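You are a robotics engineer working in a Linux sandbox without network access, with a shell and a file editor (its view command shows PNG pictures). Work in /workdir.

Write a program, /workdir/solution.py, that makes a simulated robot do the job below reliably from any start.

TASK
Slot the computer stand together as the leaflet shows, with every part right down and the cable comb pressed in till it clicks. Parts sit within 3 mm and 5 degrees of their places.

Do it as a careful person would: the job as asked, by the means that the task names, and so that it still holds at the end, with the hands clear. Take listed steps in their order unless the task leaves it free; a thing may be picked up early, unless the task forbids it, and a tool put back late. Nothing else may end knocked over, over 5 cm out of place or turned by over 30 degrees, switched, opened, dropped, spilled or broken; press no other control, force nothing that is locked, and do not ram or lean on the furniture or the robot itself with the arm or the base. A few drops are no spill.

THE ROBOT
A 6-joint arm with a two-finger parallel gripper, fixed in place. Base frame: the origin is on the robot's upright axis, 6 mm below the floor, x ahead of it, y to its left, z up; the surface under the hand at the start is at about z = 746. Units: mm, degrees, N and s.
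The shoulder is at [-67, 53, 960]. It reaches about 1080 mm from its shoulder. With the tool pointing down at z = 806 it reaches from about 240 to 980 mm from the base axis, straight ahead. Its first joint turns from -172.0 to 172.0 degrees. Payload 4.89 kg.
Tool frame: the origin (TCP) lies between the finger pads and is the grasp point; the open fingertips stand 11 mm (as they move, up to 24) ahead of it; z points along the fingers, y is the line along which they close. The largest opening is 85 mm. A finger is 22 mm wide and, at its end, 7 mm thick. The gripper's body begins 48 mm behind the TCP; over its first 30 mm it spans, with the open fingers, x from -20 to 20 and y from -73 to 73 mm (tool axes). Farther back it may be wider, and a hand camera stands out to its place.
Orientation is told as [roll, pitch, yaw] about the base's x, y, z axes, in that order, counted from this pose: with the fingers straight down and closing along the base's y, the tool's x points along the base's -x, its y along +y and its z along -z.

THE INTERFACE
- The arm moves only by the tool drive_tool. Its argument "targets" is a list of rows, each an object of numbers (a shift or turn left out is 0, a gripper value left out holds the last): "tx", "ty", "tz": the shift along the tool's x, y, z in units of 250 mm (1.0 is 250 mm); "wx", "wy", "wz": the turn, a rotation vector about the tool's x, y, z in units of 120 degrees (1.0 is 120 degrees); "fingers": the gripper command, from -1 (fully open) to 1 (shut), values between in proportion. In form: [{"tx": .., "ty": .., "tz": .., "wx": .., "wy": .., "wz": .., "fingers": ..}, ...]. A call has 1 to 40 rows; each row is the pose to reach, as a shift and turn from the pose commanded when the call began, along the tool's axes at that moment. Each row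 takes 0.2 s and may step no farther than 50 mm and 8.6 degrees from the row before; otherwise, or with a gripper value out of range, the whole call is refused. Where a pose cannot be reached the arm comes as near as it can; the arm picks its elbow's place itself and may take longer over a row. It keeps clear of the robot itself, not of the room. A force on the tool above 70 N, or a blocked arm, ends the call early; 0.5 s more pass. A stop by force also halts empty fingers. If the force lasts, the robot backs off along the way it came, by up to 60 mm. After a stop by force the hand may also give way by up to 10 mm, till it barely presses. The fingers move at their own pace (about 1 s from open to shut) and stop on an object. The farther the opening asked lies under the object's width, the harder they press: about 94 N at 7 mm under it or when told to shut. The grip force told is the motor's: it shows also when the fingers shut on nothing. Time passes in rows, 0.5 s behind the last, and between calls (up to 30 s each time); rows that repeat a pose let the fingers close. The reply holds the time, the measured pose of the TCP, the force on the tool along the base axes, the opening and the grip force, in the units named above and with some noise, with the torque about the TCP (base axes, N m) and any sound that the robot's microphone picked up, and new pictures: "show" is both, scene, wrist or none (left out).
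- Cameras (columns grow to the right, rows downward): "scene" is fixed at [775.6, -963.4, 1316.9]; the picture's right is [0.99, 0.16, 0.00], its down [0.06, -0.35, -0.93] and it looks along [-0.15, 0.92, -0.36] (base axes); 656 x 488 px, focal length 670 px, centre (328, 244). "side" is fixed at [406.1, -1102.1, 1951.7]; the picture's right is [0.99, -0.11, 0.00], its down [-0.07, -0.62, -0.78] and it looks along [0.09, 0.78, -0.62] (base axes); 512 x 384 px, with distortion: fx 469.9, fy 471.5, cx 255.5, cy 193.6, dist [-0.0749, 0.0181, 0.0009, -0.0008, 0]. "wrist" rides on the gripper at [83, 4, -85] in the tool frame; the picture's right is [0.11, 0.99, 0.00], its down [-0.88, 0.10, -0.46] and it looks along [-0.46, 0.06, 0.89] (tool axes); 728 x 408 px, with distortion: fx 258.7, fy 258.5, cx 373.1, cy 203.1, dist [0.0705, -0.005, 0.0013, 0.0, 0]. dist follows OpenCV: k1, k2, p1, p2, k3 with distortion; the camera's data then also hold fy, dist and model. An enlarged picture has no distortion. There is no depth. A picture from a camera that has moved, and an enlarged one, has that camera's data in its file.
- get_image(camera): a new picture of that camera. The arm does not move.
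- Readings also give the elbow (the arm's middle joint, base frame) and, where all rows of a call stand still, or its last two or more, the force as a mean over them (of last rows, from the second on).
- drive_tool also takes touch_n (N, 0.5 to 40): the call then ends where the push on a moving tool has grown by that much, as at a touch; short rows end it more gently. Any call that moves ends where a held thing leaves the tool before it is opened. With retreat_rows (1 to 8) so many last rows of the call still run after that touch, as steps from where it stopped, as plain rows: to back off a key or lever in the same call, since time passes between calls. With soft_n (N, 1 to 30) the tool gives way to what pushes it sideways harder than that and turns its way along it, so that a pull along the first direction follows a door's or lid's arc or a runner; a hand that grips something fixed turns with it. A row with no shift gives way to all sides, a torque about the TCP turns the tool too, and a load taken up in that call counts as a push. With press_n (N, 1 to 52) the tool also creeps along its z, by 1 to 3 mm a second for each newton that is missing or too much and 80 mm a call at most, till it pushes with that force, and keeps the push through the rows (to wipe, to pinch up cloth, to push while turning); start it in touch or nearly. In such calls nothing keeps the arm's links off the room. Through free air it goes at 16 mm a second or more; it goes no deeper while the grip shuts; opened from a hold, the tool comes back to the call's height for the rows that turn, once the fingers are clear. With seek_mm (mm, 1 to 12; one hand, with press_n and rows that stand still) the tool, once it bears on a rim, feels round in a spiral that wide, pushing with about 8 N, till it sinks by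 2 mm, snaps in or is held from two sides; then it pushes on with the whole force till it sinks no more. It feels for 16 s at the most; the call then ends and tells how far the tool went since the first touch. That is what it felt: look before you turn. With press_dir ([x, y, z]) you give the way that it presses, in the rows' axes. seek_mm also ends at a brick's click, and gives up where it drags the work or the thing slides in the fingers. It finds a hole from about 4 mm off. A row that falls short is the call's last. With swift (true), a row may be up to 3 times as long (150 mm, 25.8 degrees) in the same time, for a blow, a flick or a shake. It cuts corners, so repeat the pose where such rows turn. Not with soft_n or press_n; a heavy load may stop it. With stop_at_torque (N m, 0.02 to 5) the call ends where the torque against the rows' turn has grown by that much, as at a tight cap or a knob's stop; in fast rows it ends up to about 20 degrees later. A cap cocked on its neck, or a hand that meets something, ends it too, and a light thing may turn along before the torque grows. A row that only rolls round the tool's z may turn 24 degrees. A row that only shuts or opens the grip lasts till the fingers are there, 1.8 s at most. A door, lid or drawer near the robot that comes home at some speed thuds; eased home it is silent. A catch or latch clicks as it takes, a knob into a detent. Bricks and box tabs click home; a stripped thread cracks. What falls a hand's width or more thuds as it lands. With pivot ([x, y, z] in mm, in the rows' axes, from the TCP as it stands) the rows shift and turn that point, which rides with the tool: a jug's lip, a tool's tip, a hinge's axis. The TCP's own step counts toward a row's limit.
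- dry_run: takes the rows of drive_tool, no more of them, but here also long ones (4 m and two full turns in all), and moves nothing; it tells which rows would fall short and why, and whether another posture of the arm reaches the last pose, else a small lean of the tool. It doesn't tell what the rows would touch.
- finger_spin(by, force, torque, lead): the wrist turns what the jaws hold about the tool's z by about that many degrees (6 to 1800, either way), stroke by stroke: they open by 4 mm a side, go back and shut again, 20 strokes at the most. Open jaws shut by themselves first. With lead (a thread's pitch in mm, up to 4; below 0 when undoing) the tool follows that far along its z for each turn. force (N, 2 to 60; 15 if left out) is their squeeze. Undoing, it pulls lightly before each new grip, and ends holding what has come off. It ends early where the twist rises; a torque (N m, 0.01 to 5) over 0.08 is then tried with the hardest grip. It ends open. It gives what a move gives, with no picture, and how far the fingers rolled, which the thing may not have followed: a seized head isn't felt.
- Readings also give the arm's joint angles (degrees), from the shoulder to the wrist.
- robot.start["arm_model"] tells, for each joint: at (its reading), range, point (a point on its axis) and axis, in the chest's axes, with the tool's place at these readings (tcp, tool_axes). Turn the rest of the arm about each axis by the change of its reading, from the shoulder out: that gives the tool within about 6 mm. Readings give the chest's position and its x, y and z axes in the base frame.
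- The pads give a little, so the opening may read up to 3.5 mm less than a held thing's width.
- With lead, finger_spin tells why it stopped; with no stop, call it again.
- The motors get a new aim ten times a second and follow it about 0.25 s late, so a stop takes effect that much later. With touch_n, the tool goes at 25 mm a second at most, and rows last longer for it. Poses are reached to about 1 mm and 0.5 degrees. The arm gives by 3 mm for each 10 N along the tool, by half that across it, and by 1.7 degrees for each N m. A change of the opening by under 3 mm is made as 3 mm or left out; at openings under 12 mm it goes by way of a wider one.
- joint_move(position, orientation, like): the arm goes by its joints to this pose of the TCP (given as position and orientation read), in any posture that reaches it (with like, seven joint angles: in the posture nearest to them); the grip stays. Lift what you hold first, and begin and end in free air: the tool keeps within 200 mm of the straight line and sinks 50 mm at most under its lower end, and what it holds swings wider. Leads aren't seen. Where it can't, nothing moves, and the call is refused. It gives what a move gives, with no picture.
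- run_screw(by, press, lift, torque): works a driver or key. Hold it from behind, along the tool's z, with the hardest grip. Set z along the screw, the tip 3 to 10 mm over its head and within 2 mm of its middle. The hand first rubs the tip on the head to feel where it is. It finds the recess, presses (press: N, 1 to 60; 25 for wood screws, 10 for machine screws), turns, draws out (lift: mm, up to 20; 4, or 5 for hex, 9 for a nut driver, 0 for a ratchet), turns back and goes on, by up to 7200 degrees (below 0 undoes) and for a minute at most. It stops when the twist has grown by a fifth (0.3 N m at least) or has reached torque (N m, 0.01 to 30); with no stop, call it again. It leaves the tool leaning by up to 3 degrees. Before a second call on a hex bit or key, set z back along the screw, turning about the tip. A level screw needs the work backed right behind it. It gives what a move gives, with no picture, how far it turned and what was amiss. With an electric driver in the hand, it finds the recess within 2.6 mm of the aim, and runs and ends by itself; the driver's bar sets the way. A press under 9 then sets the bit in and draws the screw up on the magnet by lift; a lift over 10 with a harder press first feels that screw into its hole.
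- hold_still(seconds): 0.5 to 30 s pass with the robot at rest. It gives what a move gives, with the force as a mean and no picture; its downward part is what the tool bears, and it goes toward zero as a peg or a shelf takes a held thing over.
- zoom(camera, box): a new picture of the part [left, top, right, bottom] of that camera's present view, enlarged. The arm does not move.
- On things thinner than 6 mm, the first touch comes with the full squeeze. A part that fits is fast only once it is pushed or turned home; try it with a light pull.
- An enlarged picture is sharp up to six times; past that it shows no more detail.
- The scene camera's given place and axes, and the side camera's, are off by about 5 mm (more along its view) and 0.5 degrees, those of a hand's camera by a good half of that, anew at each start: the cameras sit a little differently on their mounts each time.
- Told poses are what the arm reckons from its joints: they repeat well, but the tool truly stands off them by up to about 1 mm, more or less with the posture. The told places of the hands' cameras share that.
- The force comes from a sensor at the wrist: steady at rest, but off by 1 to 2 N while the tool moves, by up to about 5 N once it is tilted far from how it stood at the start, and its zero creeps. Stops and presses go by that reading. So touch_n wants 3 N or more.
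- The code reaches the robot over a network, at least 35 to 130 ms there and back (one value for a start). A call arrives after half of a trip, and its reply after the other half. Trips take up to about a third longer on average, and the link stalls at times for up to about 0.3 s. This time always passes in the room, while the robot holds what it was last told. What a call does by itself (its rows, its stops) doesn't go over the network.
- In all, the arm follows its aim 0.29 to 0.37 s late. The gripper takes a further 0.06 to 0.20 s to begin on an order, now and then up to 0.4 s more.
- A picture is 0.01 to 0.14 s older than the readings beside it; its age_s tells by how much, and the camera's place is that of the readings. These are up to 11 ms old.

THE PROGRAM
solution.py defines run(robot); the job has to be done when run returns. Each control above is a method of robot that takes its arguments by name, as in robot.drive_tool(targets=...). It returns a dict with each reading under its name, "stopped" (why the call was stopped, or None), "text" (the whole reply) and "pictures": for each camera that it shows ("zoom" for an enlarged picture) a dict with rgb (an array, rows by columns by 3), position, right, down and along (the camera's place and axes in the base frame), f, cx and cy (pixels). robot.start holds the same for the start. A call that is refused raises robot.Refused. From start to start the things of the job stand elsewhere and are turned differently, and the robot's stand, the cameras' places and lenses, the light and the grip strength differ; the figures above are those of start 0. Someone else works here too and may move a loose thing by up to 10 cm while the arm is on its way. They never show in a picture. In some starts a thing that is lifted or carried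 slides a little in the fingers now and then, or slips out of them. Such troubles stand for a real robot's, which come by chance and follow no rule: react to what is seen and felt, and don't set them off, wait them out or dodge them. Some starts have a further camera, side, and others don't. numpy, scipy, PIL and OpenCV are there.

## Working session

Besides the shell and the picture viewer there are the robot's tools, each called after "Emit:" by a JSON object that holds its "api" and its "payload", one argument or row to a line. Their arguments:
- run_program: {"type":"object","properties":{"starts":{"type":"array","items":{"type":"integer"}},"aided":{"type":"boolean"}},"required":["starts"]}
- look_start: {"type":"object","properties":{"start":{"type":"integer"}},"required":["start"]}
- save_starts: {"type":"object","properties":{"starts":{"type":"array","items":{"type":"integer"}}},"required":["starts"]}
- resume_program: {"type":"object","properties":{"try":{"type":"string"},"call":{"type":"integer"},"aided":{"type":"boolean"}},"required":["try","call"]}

Start 0 reads:
clock: 0.0
position: [167.6, 602.1, 1069.9]
orientation: [0.0, 0.1, 0.0]
wrist_force: [-0.2, -0.2, -0.1]
wrist_torque: [0.04, -0.02, 0.0]
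gripper_width: 85.2
grip_force: 0.1
joint angles: [67.2, 14.9, 0.0, 83.7, 98.6, 89.9, 67.2]
elbow: [96.0, 104.0, 1371.2]
chest position: [0.0, 0.0, 959.8]
chest axes: [[1.0, 0.0001, 0.0], [-0.0001, 1.0, 0.0], [0.0, 0.0, 1.0]]
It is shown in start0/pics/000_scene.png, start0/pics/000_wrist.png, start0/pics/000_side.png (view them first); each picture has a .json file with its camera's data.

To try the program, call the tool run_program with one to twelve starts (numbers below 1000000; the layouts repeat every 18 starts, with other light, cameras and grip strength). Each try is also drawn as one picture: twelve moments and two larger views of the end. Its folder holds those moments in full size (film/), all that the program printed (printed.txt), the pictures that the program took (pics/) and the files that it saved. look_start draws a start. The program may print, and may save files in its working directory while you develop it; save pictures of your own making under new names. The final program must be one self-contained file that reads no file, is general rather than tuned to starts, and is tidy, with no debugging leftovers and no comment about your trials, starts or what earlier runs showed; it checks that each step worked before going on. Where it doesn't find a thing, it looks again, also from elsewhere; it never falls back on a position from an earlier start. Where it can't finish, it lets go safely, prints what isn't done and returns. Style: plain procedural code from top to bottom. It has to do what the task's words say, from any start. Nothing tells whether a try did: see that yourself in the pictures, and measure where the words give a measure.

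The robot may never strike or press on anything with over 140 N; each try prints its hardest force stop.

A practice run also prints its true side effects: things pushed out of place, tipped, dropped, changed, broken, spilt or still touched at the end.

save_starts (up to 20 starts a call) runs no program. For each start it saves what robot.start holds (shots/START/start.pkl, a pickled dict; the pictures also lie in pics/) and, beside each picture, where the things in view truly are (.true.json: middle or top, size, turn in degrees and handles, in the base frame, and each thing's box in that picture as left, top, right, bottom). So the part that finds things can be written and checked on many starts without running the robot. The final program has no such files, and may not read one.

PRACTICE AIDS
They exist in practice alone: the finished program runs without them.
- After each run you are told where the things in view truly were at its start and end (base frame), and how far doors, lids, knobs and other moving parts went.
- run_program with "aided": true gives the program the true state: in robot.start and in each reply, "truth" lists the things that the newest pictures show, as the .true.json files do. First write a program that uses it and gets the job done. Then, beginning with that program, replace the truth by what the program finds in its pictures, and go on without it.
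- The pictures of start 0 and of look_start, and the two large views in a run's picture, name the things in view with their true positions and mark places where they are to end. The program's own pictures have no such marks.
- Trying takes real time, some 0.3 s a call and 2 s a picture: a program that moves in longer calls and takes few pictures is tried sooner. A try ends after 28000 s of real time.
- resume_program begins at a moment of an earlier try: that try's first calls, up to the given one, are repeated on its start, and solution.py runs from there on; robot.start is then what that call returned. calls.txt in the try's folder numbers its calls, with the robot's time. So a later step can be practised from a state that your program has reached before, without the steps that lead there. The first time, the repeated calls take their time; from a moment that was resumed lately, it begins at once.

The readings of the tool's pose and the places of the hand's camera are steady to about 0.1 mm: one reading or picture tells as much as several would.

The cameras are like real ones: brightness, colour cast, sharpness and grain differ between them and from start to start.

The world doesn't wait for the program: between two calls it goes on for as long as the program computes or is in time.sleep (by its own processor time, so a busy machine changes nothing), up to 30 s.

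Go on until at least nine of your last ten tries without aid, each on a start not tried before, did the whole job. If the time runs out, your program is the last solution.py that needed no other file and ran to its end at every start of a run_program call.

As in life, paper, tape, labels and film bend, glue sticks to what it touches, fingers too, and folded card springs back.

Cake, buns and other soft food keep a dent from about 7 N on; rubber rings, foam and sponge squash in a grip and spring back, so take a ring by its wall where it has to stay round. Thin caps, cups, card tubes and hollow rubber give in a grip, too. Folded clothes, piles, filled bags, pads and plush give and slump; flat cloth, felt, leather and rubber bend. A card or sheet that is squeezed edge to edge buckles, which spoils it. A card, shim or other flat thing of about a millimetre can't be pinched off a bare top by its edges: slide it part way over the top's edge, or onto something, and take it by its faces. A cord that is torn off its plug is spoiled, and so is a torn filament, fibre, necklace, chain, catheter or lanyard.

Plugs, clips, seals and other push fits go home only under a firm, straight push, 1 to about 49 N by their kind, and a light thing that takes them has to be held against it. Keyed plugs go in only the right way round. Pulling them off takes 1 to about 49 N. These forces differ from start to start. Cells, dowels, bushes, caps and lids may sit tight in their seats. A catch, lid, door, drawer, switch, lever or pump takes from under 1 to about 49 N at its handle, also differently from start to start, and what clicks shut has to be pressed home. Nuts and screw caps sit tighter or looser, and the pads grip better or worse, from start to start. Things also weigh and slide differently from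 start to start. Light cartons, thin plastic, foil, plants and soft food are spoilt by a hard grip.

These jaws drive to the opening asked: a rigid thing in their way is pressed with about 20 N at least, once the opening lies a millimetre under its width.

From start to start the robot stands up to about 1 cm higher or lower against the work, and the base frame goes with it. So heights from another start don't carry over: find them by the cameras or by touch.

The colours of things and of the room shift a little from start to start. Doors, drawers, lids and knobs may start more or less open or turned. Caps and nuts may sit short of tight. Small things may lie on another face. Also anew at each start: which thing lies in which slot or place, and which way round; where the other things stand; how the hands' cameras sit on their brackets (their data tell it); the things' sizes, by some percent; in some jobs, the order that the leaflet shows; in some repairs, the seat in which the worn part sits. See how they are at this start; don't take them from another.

```bash
cd /workdir; ls -laR . | head -50; cat start0/pics/*.json; nproc; free -g; python3 -c "import cv2, scipy, numpy; print(cv2.__version__, scipy.__version__, numpy.__version__)"
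```

```text
.:
total 16
drwxr-xr-x  4 agent agent 4096 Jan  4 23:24 .
drwxr-xr-x 22 root  root  4096 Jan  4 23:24 ..
drwxr-xr-x  2 agent agent 4096 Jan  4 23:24 pics
drwxr-xr-x  3 agent agent 4096 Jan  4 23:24 start0

./pics:
total 8
drwxr-xr-x 2 agent agent 4096 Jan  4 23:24 .
drwxr-xr-x 4 agent agent 4096 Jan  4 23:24 ..

./start0:
total 12
drwxr-xr-x 3 agent agent 4096 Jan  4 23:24 .
drwxr-xr-x 4 agent agent 4096 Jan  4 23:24 ..
drwxr-xr-x 2 agent agent 4096 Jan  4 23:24 pics

./start0/pics:
total 1148
drwxr-xr-x 2 agent agent   4096 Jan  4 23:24 .
drwxr-xr-x 3 agent agent   4096 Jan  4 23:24 ..
-rw-r--r-- 1 agent agent    196 Jan  1  1970 000_scene.json
-rw-r--r-- 1 agent agent 426396 Jan  1  1970 000_scene.png
-rw-r--r-- 1 agent agent    277 Jan  1  1970 000_side.json
-rw-r--r-- 1 agent agent 279361 Jan  1  1970 000_side.png
-rw-r--r-- 1 agent agent    267 Jan  1  1970 000_wrist.json
-rw-r--r-- 1 agent agent 440657 Jan  1  1970 000_wrist.png
{"position": [775.6, -963.4, 1316.9], "right": [0.9871, 0.1602, 0.0], "down": [0.0574, -0.3535, -0.9337], "along": [-0.1495, 0.9216, -0.3581], "f": 670.4, "cx": 328.0, "cy": 244.0, "age_s": 0.079}{"position": [406.1, -1102.1, 1951.7], "right": [0.9934, -0.1146, 0.0], "down": [-0.0714, -0.6193, -0.7819], "along": [0.0896, 0.7767, -0.6234], "f": 469.9, "cx": 255.5, "cy": 193.6, "fy": 471.5, "dist": [-0.0749, 0.0181, 0.0009, -0.0008, 0], "model": "radial", "age_s": 0.099}{"position": [83.9, 605.4, 1155.6], "right": [-0.1118, 0.9937, 0.0042], "down": [0.8834, 0.0975, 0.4583], "along": [0.455, 0.055, -0.8888], "f": 258.7, "cx": 373.1, "cy": 203.1, "fy": 258.5, "dist": [0.0705, -0.005, 0.0013, 0.0, 0], "model": "radial", "age_s": 0.092}2
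               total        used        free      shared  buff/cache   available
Mem:               3           0           3           0           0           3
Swap:              0           0           0
4.12.0 1.16.1 2.3.5
```

View /workdir/start0/pics/000_scene.png

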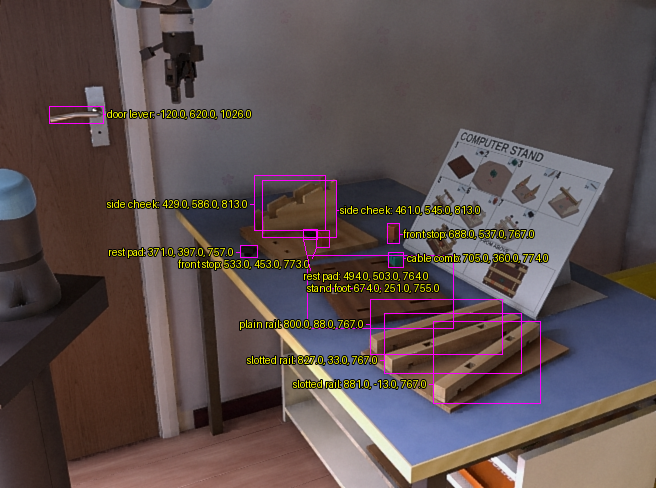

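View /workdir/start0/pics/000_wrist.png

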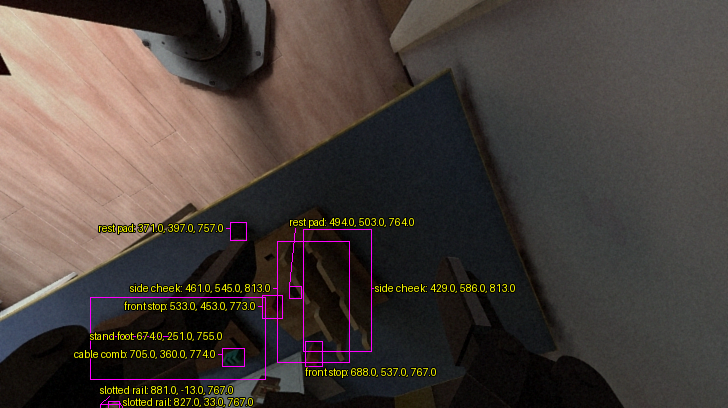

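View /workdir/start0/pics/000_side.png

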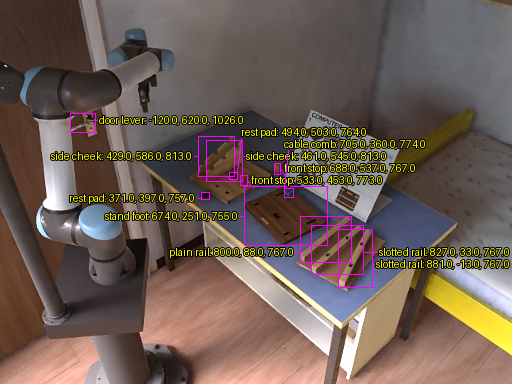

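Emit:
{"api": "save_starts", "payload": {
  "starts": [0,1,2,3,4,5,6,7,8,9,10,11,12,13,14,15,16,17]
}}

```text
shots/0: start.pkl, pics/000_scene.true.json, pics/000_wrist.true.json, pics/000_side.true.json
shots/1: start.pkl, pics/000_scene.true.json, pics/000_wrist.true.json, pics/000_side.true.json
shots/2: start.pkl, pics/000_scene.true.json, pics/000_wrist.true.json, pics/000_side.true.json
shots/3: start.pkl, pics/000_scene.true.json, pics/000_wrist.true.json, pics/000_side.true.json
shots/4: start.pkl, pics/000_scene.true.json, pics/000_wrist.true.json, pics/000_side.true.json
shots/5: start.pkl, pics/000_scene.true.json, pics/000_wrist.true.json, pics/000_side.true.json
shots/6: start.pkl, pics/000_scene.true.json, pics/000_wrist.true.json, pics/000_side.true.json
shots/7: start.pkl, pics/000_scene.true.json, pics/000_wrist.true.json, pics/000_side.true.json
shots/8: start.pkl, pics/000_scene.true.json, pics/000_wrist.true.json, pics/000_side.true.json
shots/9: start.pkl, pics/000_scene.true.json, pics/000_wrist.true.json, pics/000_side.true.json
shots/10: start.pkl, pics/000_scene.true.json, pics/000_wrist.true.json, pics/000_side.true.json
shots/11: start.pkl, pics/000_scene.true.json, pics/000_wrist.true.json, pics/000_side.true.json
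shots/12: start.pkl, pics/000_scene.true.json, pics/000_wrist.true.json, pics/000_side.true.json
shots/13: start.pkl, pics/000_scene.true.json, pics/000_wrist.true.json, pics/000_side.true.json
shots/14: start.pkl, pics/000_scene.true.json, pics/000_wrist.true.json, pics/000_side.true.json
shots/15: start.pkl, pics/000_scene.true.json, pics/000_wrist.true.json, pics/000_side.true.json
shots/16: start.pkl, pics/000_scene.true.json, pics/000_wrist.true.json, pics/000_side.true.json
shots/17: start.pkl, pics/000_scene.true.json, pics/000_wrist.true.json, pics/000_side.true.json
```

```bash
cd /workdir; cat > solution.py <<'E'
def run(robot):
    s = robot.start
    for k,v in s.items():
        if k!='pictures': print(k, v)
    r = robot.zoom(camera='scene', box=[400,120,630,330])
    print(r['text'])
    r = robot.zoom(camera='scene', box=[430,130,540,220])
    r = robot.zoom(camera='scene', box=[500,150,610,240])
    r = robot.zoom(camera='scene', box=[410,175,520,265])
    r = robot.zoom(camera='scene', box=[470,195,580,285])
    r = robot.zoom(camera='scene', box=[440,230,550,320])
    r = robot.zoom(camera='scene', box=[230,160,420,290])
    r = robot.zoom(camera='scene', box=[290,220,470,340])
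    r = robot.zoom(camera='scene', box=[350,280,580,420])
    r = robot.zoom(camera='side', box=[290,100,410,230])
    r = robot.zoom(camera='side', box=[180,120,300,210])
    r = robot.zoom(camera='side', box=[230,170,340,260])
    r = robot.zoom(camera='side', box=[280,200,390,300])
E
```

```text
(no output)
```

Emit:
{"api": "run_program", "payload": {
  "starts": [0],
  "aided": true
}}

```text
start 0: the program ran to its end; ended at 1 s after 13 calls; force stops 0; side effects: none; picture: runs/002_start0/film.png
truly, at the start (base frame, mm): stand foot middle [674.0, 251.0, 755.0], turned -63.0 degrees; side cheek middle [429.0, 586.0, 813.0], turned -52.0 degrees; side cheek middle [461.0, 545.0, 813.0], turned -52.0 degrees; slotted rail middle [827.0, 33.0, 767.0], turned -140.0 degrees; plain rail middle [800.0, 88.0, 767.0], turned 39.0 degrees; slotted rail middle [881.0, -13.0, 767.0], turned -125.0 degrees; front stop middle [688.0, 537.0, 767.0], turned -115.0 degrees; front stop middle [533.0, 453.0, 773.0], turned -55.0 degrees; rest pad middle [371.0, 397.0, 757.0], turned -7.0 degrees; rest pad middle [494.0, 503.0, 764.0], turned 128.0 degrees; cable comb middle [705.0, 360.0, 774.0], turned 121.0 degrees; door lever middle [-120.0, 620.0, 1026.0], turned to -0.0 degrees (shut 0.0, open 40.0)
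truly, at the end (base frame, mm): stand foot middle [674.0, 251.0, 755.0], turned -63.0 degrees; side cheek middle [429.0, 586.0, 813.0], turned -52.0 degrees; side cheek middle [461.0, 545.0, 813.0], turned -52.0 degrees; slotted rail middle [827.0, 33.0, 767.0], turned -140.0 degrees; plain rail middle [800.0, 88.0, 767.0], turned 39.0 degrees; slotted rail middle [881.0, -13.0, 767.0], turned -125.0 degrees; front stop middle [688.0, 537.0, 767.0], turned -115.0 degrees; front stop middle [533.0, 453.0, 773.0], turned -55.0 degrees; rest pad middle [371.0, 397.0, 757.0], turned -7.0 degrees; rest pad middle [494.0, 503.0, 764.0], turned 128.0 degrees; cable comb middle [705.0, 360.0, 774.0], turned 121.0 degrees; door lever middle [-120.0, 620.0, 1026.0], turned to -0.0 degrees (shut 0.0, open 40.0)
truly, parts that move: door lever turns from 0 (shut) to 40 (open) degrees: -0 at the start, -0 to -0 on the way, -0 at the end
ame': 'stand foot', 'centre': [674.0, 251.0, 755.0], 'size': [263.0, 211.0, 18.0], 'yaw': -63.0, 'tilt': 0, 'foot_top_z': [746.0, 764.0]}, {'name': 'side cheek', 'centre': [429.0, 586.0, 813.0], 'size': [9.0, 194.0, 124.0], 'yaw': -52.0, 'tilt': 0, 'foot_top_z': [751.0, 875.0]}, {'name': 'side cheek', 'centre': [461.0, 545.0, 813.0], 'size': [9.0, 194.0, 124.0], 'yaw': -52.0, 'tilt': 0, 'foot_top_z': [751.0, 875.0]}, {'name': 'slotted rail', 'centre': [827.0, 33.0, 767.0], 'size': [274.0, 21.0, 25.0], 'yaw': -140.0, 'tilt': 0, 'foot_top_z': [754.0, 780.0]}, {'name': 'plain rail', 'centre': [800.0, 88.0, 767.0], 'size': [274.0, 21.0, 25.0], 'yaw': 39.0, 'tilt': 0, 'foot_top_z': [754.0, 780.0]}, {'name': 'slotted rail', 'centre': [881.0, -13.0, 767.0], 'size': [274.0, 21.0, 25.0], 'yaw': -125.0, 'tilt': 0, 'foot_top_z': [754.0, 780.0]}, {'name':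 'front stop', 'centre': [688.0, 537.0, 767.0], 'size': [25.0, 21.0, 42.0], 'yaw': -115.0, 'tilt': 0, 'foot_top_z': [746.0, 788.0]}, {'name': 'front stop', 'centre': [533.0, 453.0, 773.0], 'size': [25.0, 21.0, 42.0], 'yaw': -55.0, 'tilt': 0, 'foot_top_z': [752.0, 794.0]}, {'name': 'rest pad', 'centre': [371.0, 397.0, 757.0], 'size': [34.0, 21.0, 23.0], 'yaw': -7.0, 'tilt': 0, 'foot_top_z': [746.0, 769.0]}, {'name': 'rest pad', 'centre': [494.0, 503.0, 764.0], 'size': [34.0, 21.0, 23.0], 'yaw': 128.0, 'tilt': 0, 'foot_top_z': [752.0, 775.0]}, {'name': 'cable comb', 'centre': [705.0, 360.0, 774.0], 'size': [34.0, 19.0, 21.0], 'yaw': 121.0, 'tilt': 0, 'foot_top_z': [764.0, 785.0]}, {'name': 'door lever', 'centre': [-120.0, 620.0, 1026.0], 'handles': [[-100.0, 539.0, 1028.0]], 'moves': 'turns', 'axis': [0.58, -0.82, 0.0], 'pivot': [-76.0, 627.0, 1026.0], 'now': -0.0, 'shut_open': [0.0, 40.0]}]
arm_model {'at': [67.18, 14.91, 0.0, 83.68, 98.55, 89.93, 67.19], 'range': [[-170.0, 170.0], [-95.0, 112.0], [0.0, 0.0], [2.0, 164.0], [-66.0, 273.0], [-170.0, 170.0], [-175.0, 175.0]], 'point': [[60.0, 0.0, 0.0], [-67.2, 53.5, 0.0], [-67.2, 53.5, 0.0], [96.0, 103.5, 410.7], [246.3, 460.8, 352.1], [129.2, 510.1, 352.1], [167.9, 602.2, 252.0]], 'axis': [[0.0, 0.0, 1.0], [-0.9217, 0.3878, 0.0], [0.0, 0.0, 0.0], [-0.9217, 0.3878, 0.0], [0.9217, -0.3878, 0.0], [-0.3878, -0.9217, 0.0008], [-0.0015, -0.0003, -1.0]], 'slides': [False, False, False, False, False, False, False], 'tcp': [167.7, 602.2, 110.0], 'tool_axes': [[-1.0, 0.0001, 0.0015], [0.0001, 1.0, -0.0003], [-0.0015, -0.0003, -1.0]]}
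2.32 times; it has an f, cx and cy of its own
```

```bash
cd /workdir; ls -R runs/002_start0 | head -80; head -c 3000 runs/002_start0/printed.txt; cat shots/0/pics/000_scene.true.json
```

```text
runs/002_start0:
calls.txt
film
film.png
pics
printed.txt
solution.py

runs/002_start0/film:
00_0s.png
01_0s.png
02_0s.png
03_0s.png
04_0s.png
05_0s.png
06_1s.png
07_1s.png
08_1s.png
09_1s.png
10_1s.png
11_1s.png

runs/002_start0/pics:
000_scene.json
000_scene.png
000_side.json
000_side.png
000_wrist.json
000_wrist.png
001_zoom.json
001_zoom.png
002_zoom.json
002_zoom.png
003_zoom.json
003_zoom.png
004_zoom.json
004_zoom.png
005_zoom.json
005_zoom.png
006_zoom.json
006_zoom.png
007_zoom.json
007_zoom.png
008_zoom.json
008_zoom.png
009_zoom.json
009_zoom.png
010_zoom.json
010_zoom.png
011_zoom.json
011_zoom.png
012_zoom.json
012_zoom.png
013_zoom.json
013_zoom.png
stopped None
text clock: 0.0
position: [167.6, 602.1, 1069.9]
orientation: [0.0, 0.1, 0.0]
wrist_force: [-0.2, -0.2, -0.1]
wrist_torque: [0.04, -0.02, 0.0]
gripper_width: 85.2
grip_force: 0.1
joint angles: [67.2, 14.9, 0.0, 83.7, 98.6, 89.9, 67.2]
elbow: [96.0, 104.0, 1371.2]
chest position: [0.0, 0.0, 959.8]
chest axes: [[1.0, 0.0001, 0.0], [-0.0001, 1.0, 0.0], [0.0, 0.0, 1.0]]
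clock 0.0
position [167.6, 602.1, 1069.9]
orientation [0.0, 0.1, 0.0]
wrist_force [-0.2, -0.2, -0.1]
wrist_torque [0.04, -0.02, 0.0]
gripper_width 85.2
grip_force 0.1
joint angles [67.2, 14.9, 0.0, 83.7, 98.6, 89.9, 67.2]
elbow [96.0, 104.0, 1371.2]
chest position [0.0, 0.0, 959.8]
chest axes [[1.0, 0.0001, 0.0], [-0.0001, 1.0, 0.0], [0.0, 0.0, 1.0]]
truth [{'name': 'stand foot', 'centre': [674.0, 251.0, 755.0], 'size': [263.0, 211.0, 18.0], 'yaw': -63.0, 'tilt': 0, 'foot_top_z': [746.0, 764.0]}, {'name': 'side cheek', 'centre': [429.0, 586.0, 813.0], 'size': [9.0, 194.0, 124.0], 'yaw': -52.0, 'tilt': 0, 'foot_top_z': [751.0, 875.0]}, {'name': 'side cheek', 'centre': [461.0, 545.0, 813.0], 'size': [9.0, 194.0, 124.0], 'yaw': -52.0, 'tilt': 0, 'foot_top_z': [751.0, 875.0]}, {'name': 'slotted rail', 'centre': [827.0, 33.0, 767.0], 'size': [274.0, 21.0, 25.0], 'yaw': -140.0, 'tilt': 0, 'foot_top_z': [754.0, 780.0]}, {'name': 'plain rail', 'centre': [800.0, 88.0, 767.0], 'size': [274.0, 21.0, 25.0], 'yaw': 39.0, 'tilt': 0, 'foot_top_z': [754.0, 780.0]}, {'name': 'slotted rail', 'centre': [881.0, -13.0, 767.0], 'size': [274.0, 21.0, 25.0], 'yaw': -125.0, 'tilt': 0, 'foot_top_z': [754.0, 780.0]}, {'name': 'front stop', 'centre': [688.0, 537.0, 767.0], 'size': [25.0, 21.0, 42.0], 'yaw': -115.0, 'tilt': 0, 'foot_top_z': [746.0, 788.0]}, {'name': 'front stop', 'centre': [533.0, 453.0, 773.0], 'size': [25.0, 21.0, 42.0], 'yaw': -55.0, 'tilt': 0, 'foot_top_z': [752.0, 794.0]}, {'name': 'rest pad', 'centre': [371.0, 397.0, 757.0], 'size': [34.0, 21.0, 23.0], 'yaw': -7.0, 'tilt': 0, 'foot_top_z': [746.0, 769.0]}, {'name': 'rest pad', 'centre': [494.0, 503.0, 764.0], 'size': [34.0, 21.0, 23.0], 'yaw': 128.0, 'tilt': 0, 'foot_top_z': [752.0, 775.0]}, {'name': 'cable comb', 'centre': [705.0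, 360.0, 774.0], 'size': [34.0, 19.0, 21.0], 'yaw': 121.0, 'tilt': 0, 'foot_top_z': [764.0, 785.0]}, {'name': 'door lever', 'centre': [-120.0, 620.0, 1026.0], 'handles': [[-100.0, 539.0, 1028.0]], 'moves': 'turns', 'axis': [0.58, -0.82, 0.0], 'pivot': [-76.0, 627.0, 1026.0], 'now': -0.0, 'shut_open': [0.0, 40.0]}]
arm_model {'at': [67.18, 14.91, 0.0, 83.68, 98.55, 89.93, 67.19], 'range': [[-170.0, 170.0], [-95.0, 112.0], [0.0, 0.0], [2.0, 164.0], [-66.0, 273.0], [-170.0, 170.0], [-175.0, 175.0]], 'point': [[60.0, 0.0, 0.0], [-67.2, 53.5, 0.0], [-67.2, 53.5, 0.0], [96.0, 103.5, 410.7], [246.3, 460.8, 352.1], [129.2, 510.1, 352.1], [167.9, 602.2, 252.0]], 'axis': [[0.0, 0.0, 1.0], [-0.9217, 0.3878, 0.0], [0.0, 0.0, 0.0], [-0.9217, 0.3878, 0.0], [0.9217, -0.3878, 0.0], [-0.3878, -0.9217, 0.0008], [-0.0015{"time_s": 0.0, "things": [{"name": "stand foot", "centre": [674.0, 251.0, 755.0], "size": [263.0, 211.0, 18.0], "yaw": -63.0, "tilt": 0, "foot_top_z": [746.0, 764.0], "box": [307, 255, 453, 328]}, {"name": "side cheek", "centre": [429.0, 586.0, 813.0], "size": [9.0, 194.0, 124.0], "yaw": -52.0, "tilt": 0, "foot_top_z": [751.0, 875.0], "box": [254, 175, 325, 230]}, {"name": "side cheek", "centre": [461.0, 545.0, 813.0], "size": [9.0, 194.0, 124.0], "yaw": -52.0, "tilt": 0, "foot_top_z": [751.0, 875.0], "box": [262, 180, 336, 237]}, {"name": "slotted rail", "centre": [827.0, 33.0, 767.0], "size": [274.0, 21.0, 25.0], "yaw": -140.0, "tilt": 0, "foot_top_z": [754.0, 780.0], "box": [384, 313, 521, 373]}, {"name": "plain rail", "centre": [800.0, 88.0, 767.0], "size": [274.0, 21.0, 25.0], "yaw": 39.0, "tilt": 0, "foot_top_z": [754.0, 780.0], "box": [370, 299, 502, 354]}, {"name": "slotted rail", "centre": [881.0, -13.0, 767.0], "size": [274.0, 21.0, 25.0], "yaw": -125.0, "tilt":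 0, "foot_top_z": [754.0, 780.0], "box": [433, 321, 540, 403]}, {"name": "front stop", "centre": [688.0, 537.0, 767.0], "size": [25.0, 21.0, 42.0], "yaw": -115.0, "tilt": 0, "foot_top_z": [746.0, 788.0], "box": [387, 223, 399, 243]}, {"name": "front stop", "centre": [533.0, 453.0, 773.0], "size": [25.0, 21.0, 42.0], "yaw": -55.0, "tilt": 0, "foot_top_z": [752.0, 794.0], "box": [316, 230, 329, 247]}, {"name": "rest pad", "centre": [371.0, 397.0, 757.0], "size": [34.0, 21.0, 23.0], "yaw": -7.0, "tilt": 0, "foot_top_z": [746.0, 769.0], "box": [240, 245, 257, 257]}, {"name": "rest pad", "centre": [494.0, 503.0, 764.0], "size": [34.0, 21.0, 23.0], "yaw": 128.0, "tilt": 0, "foot_top_z": [752.0, 775.0], "box": [303, 229, 317, 239]}, {"name": "cable comb", "centre": [705.0, 360.0, 774.0], "size": [34.0, 19.0, 21.0], "yaw": 121.0, "tilt": 0, "foot_top_z": [764.0, 785.0], "box": [388, 252, 403, 267]}, {"name": "door lever", "centre": [-120.0, 620.0, 1026.0], "handles": [[-100.0, 539.0, 1028.0]], "moves": "turns", "axis": [0.58, -0.82, 0.0], "pivot": [-76.0, 627.0, 1026.0], "now": -0.0, "shut_open": [0.0, 40.0], "box": [49, 106, 103, 123]}]}
```

View /workdir/runs/002_start0/film.png

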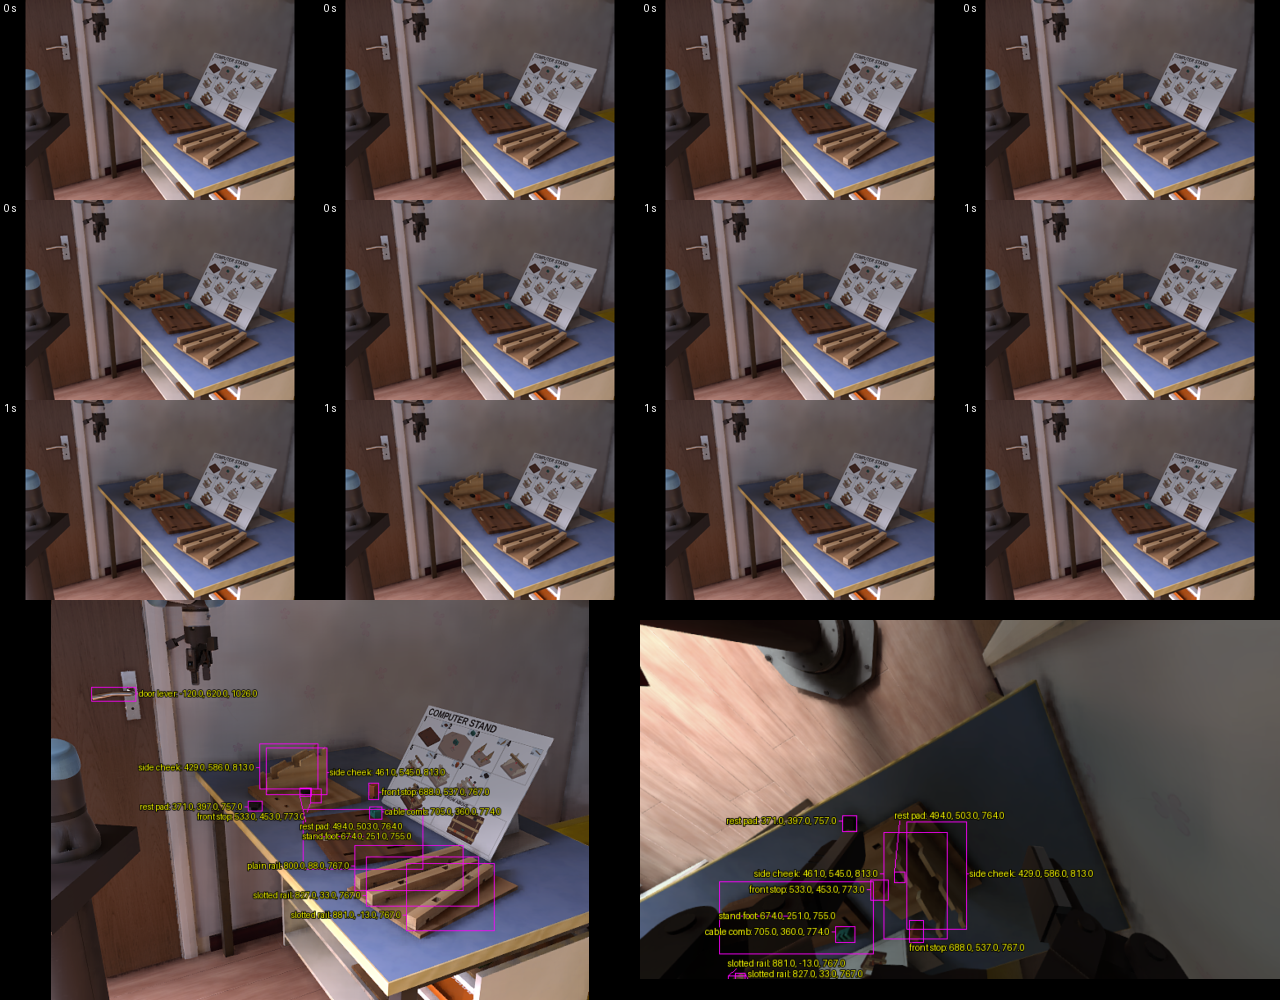

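View /workdir/runs/002_start0/pics/001_zoom.png

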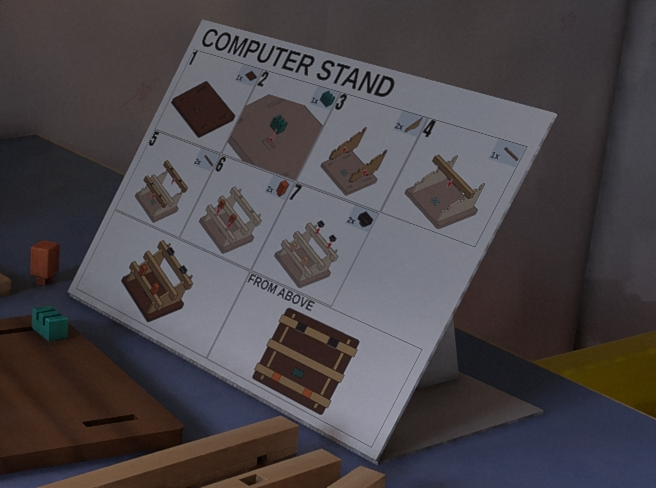

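```bash
cd /workdir; mkdir -p tools v; cat > tools/mont.py <<'E'
import sys, cv2, numpy as np
def mont(files, out, cols=2, w=None, gamma=1.0):
    ims=[cv2.imread(f) if isinstance(f,str) else f for f in files]
    if w: ims=[cv2.resize(i,(w,int(i.shape[0]*w/i.shape[1])),interpolation=cv2.INTER_AREA if w<i.shape[1] else cv2.INTER_CUBIC) for i in ims]
    H=max(i.shape[0] for i in ims); W=max(i.shape[1] for i in ims)
    rows=(len(ims)+cols-1)//cols
    o=np.zeros((rows*H,cols*W,3),np.uint8)
    for k,i in enumerate(ims):
        o[k//cols*H:k//cols*H+i.shape[0],k%cols*W:k%cols*W+i.shape[1]]=i
    if gamma!=1: o=(255*(o/255.)**gamma).astype(np.uint8)
    cv2.imwrite(out,o)
if __name__=='__main__':
    out=sys.argv[1]; cols=int(sys.argv[2]); w=int(sys.argv[3]); g=float(sys.argv[4])
    mont(sys.argv[5:],out,cols,w or None,g)
E
python3 tools/mont.py v/a.png 2 0 0.8 runs/002_start0/pics/00[2-5]_zoom.png;python3 tools/mont.py v/b.png 2 0 0.7 runs/002_start0/pics/00[6-9]_zoom.png; cat runs/002_start0/pics/002_zoom.json
```

```text
{"position": [775.6, -963.4, 1316.9], "right": [0.9871, 0.1602, 0.0], "down": [0.0574, -0.3535, -0.9337], "along": [-0.1495, 0.9216, -0.3581], "f": 3635.0, "cx": -523.3, "cy": 618.1, "age_s": 0.096}
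```

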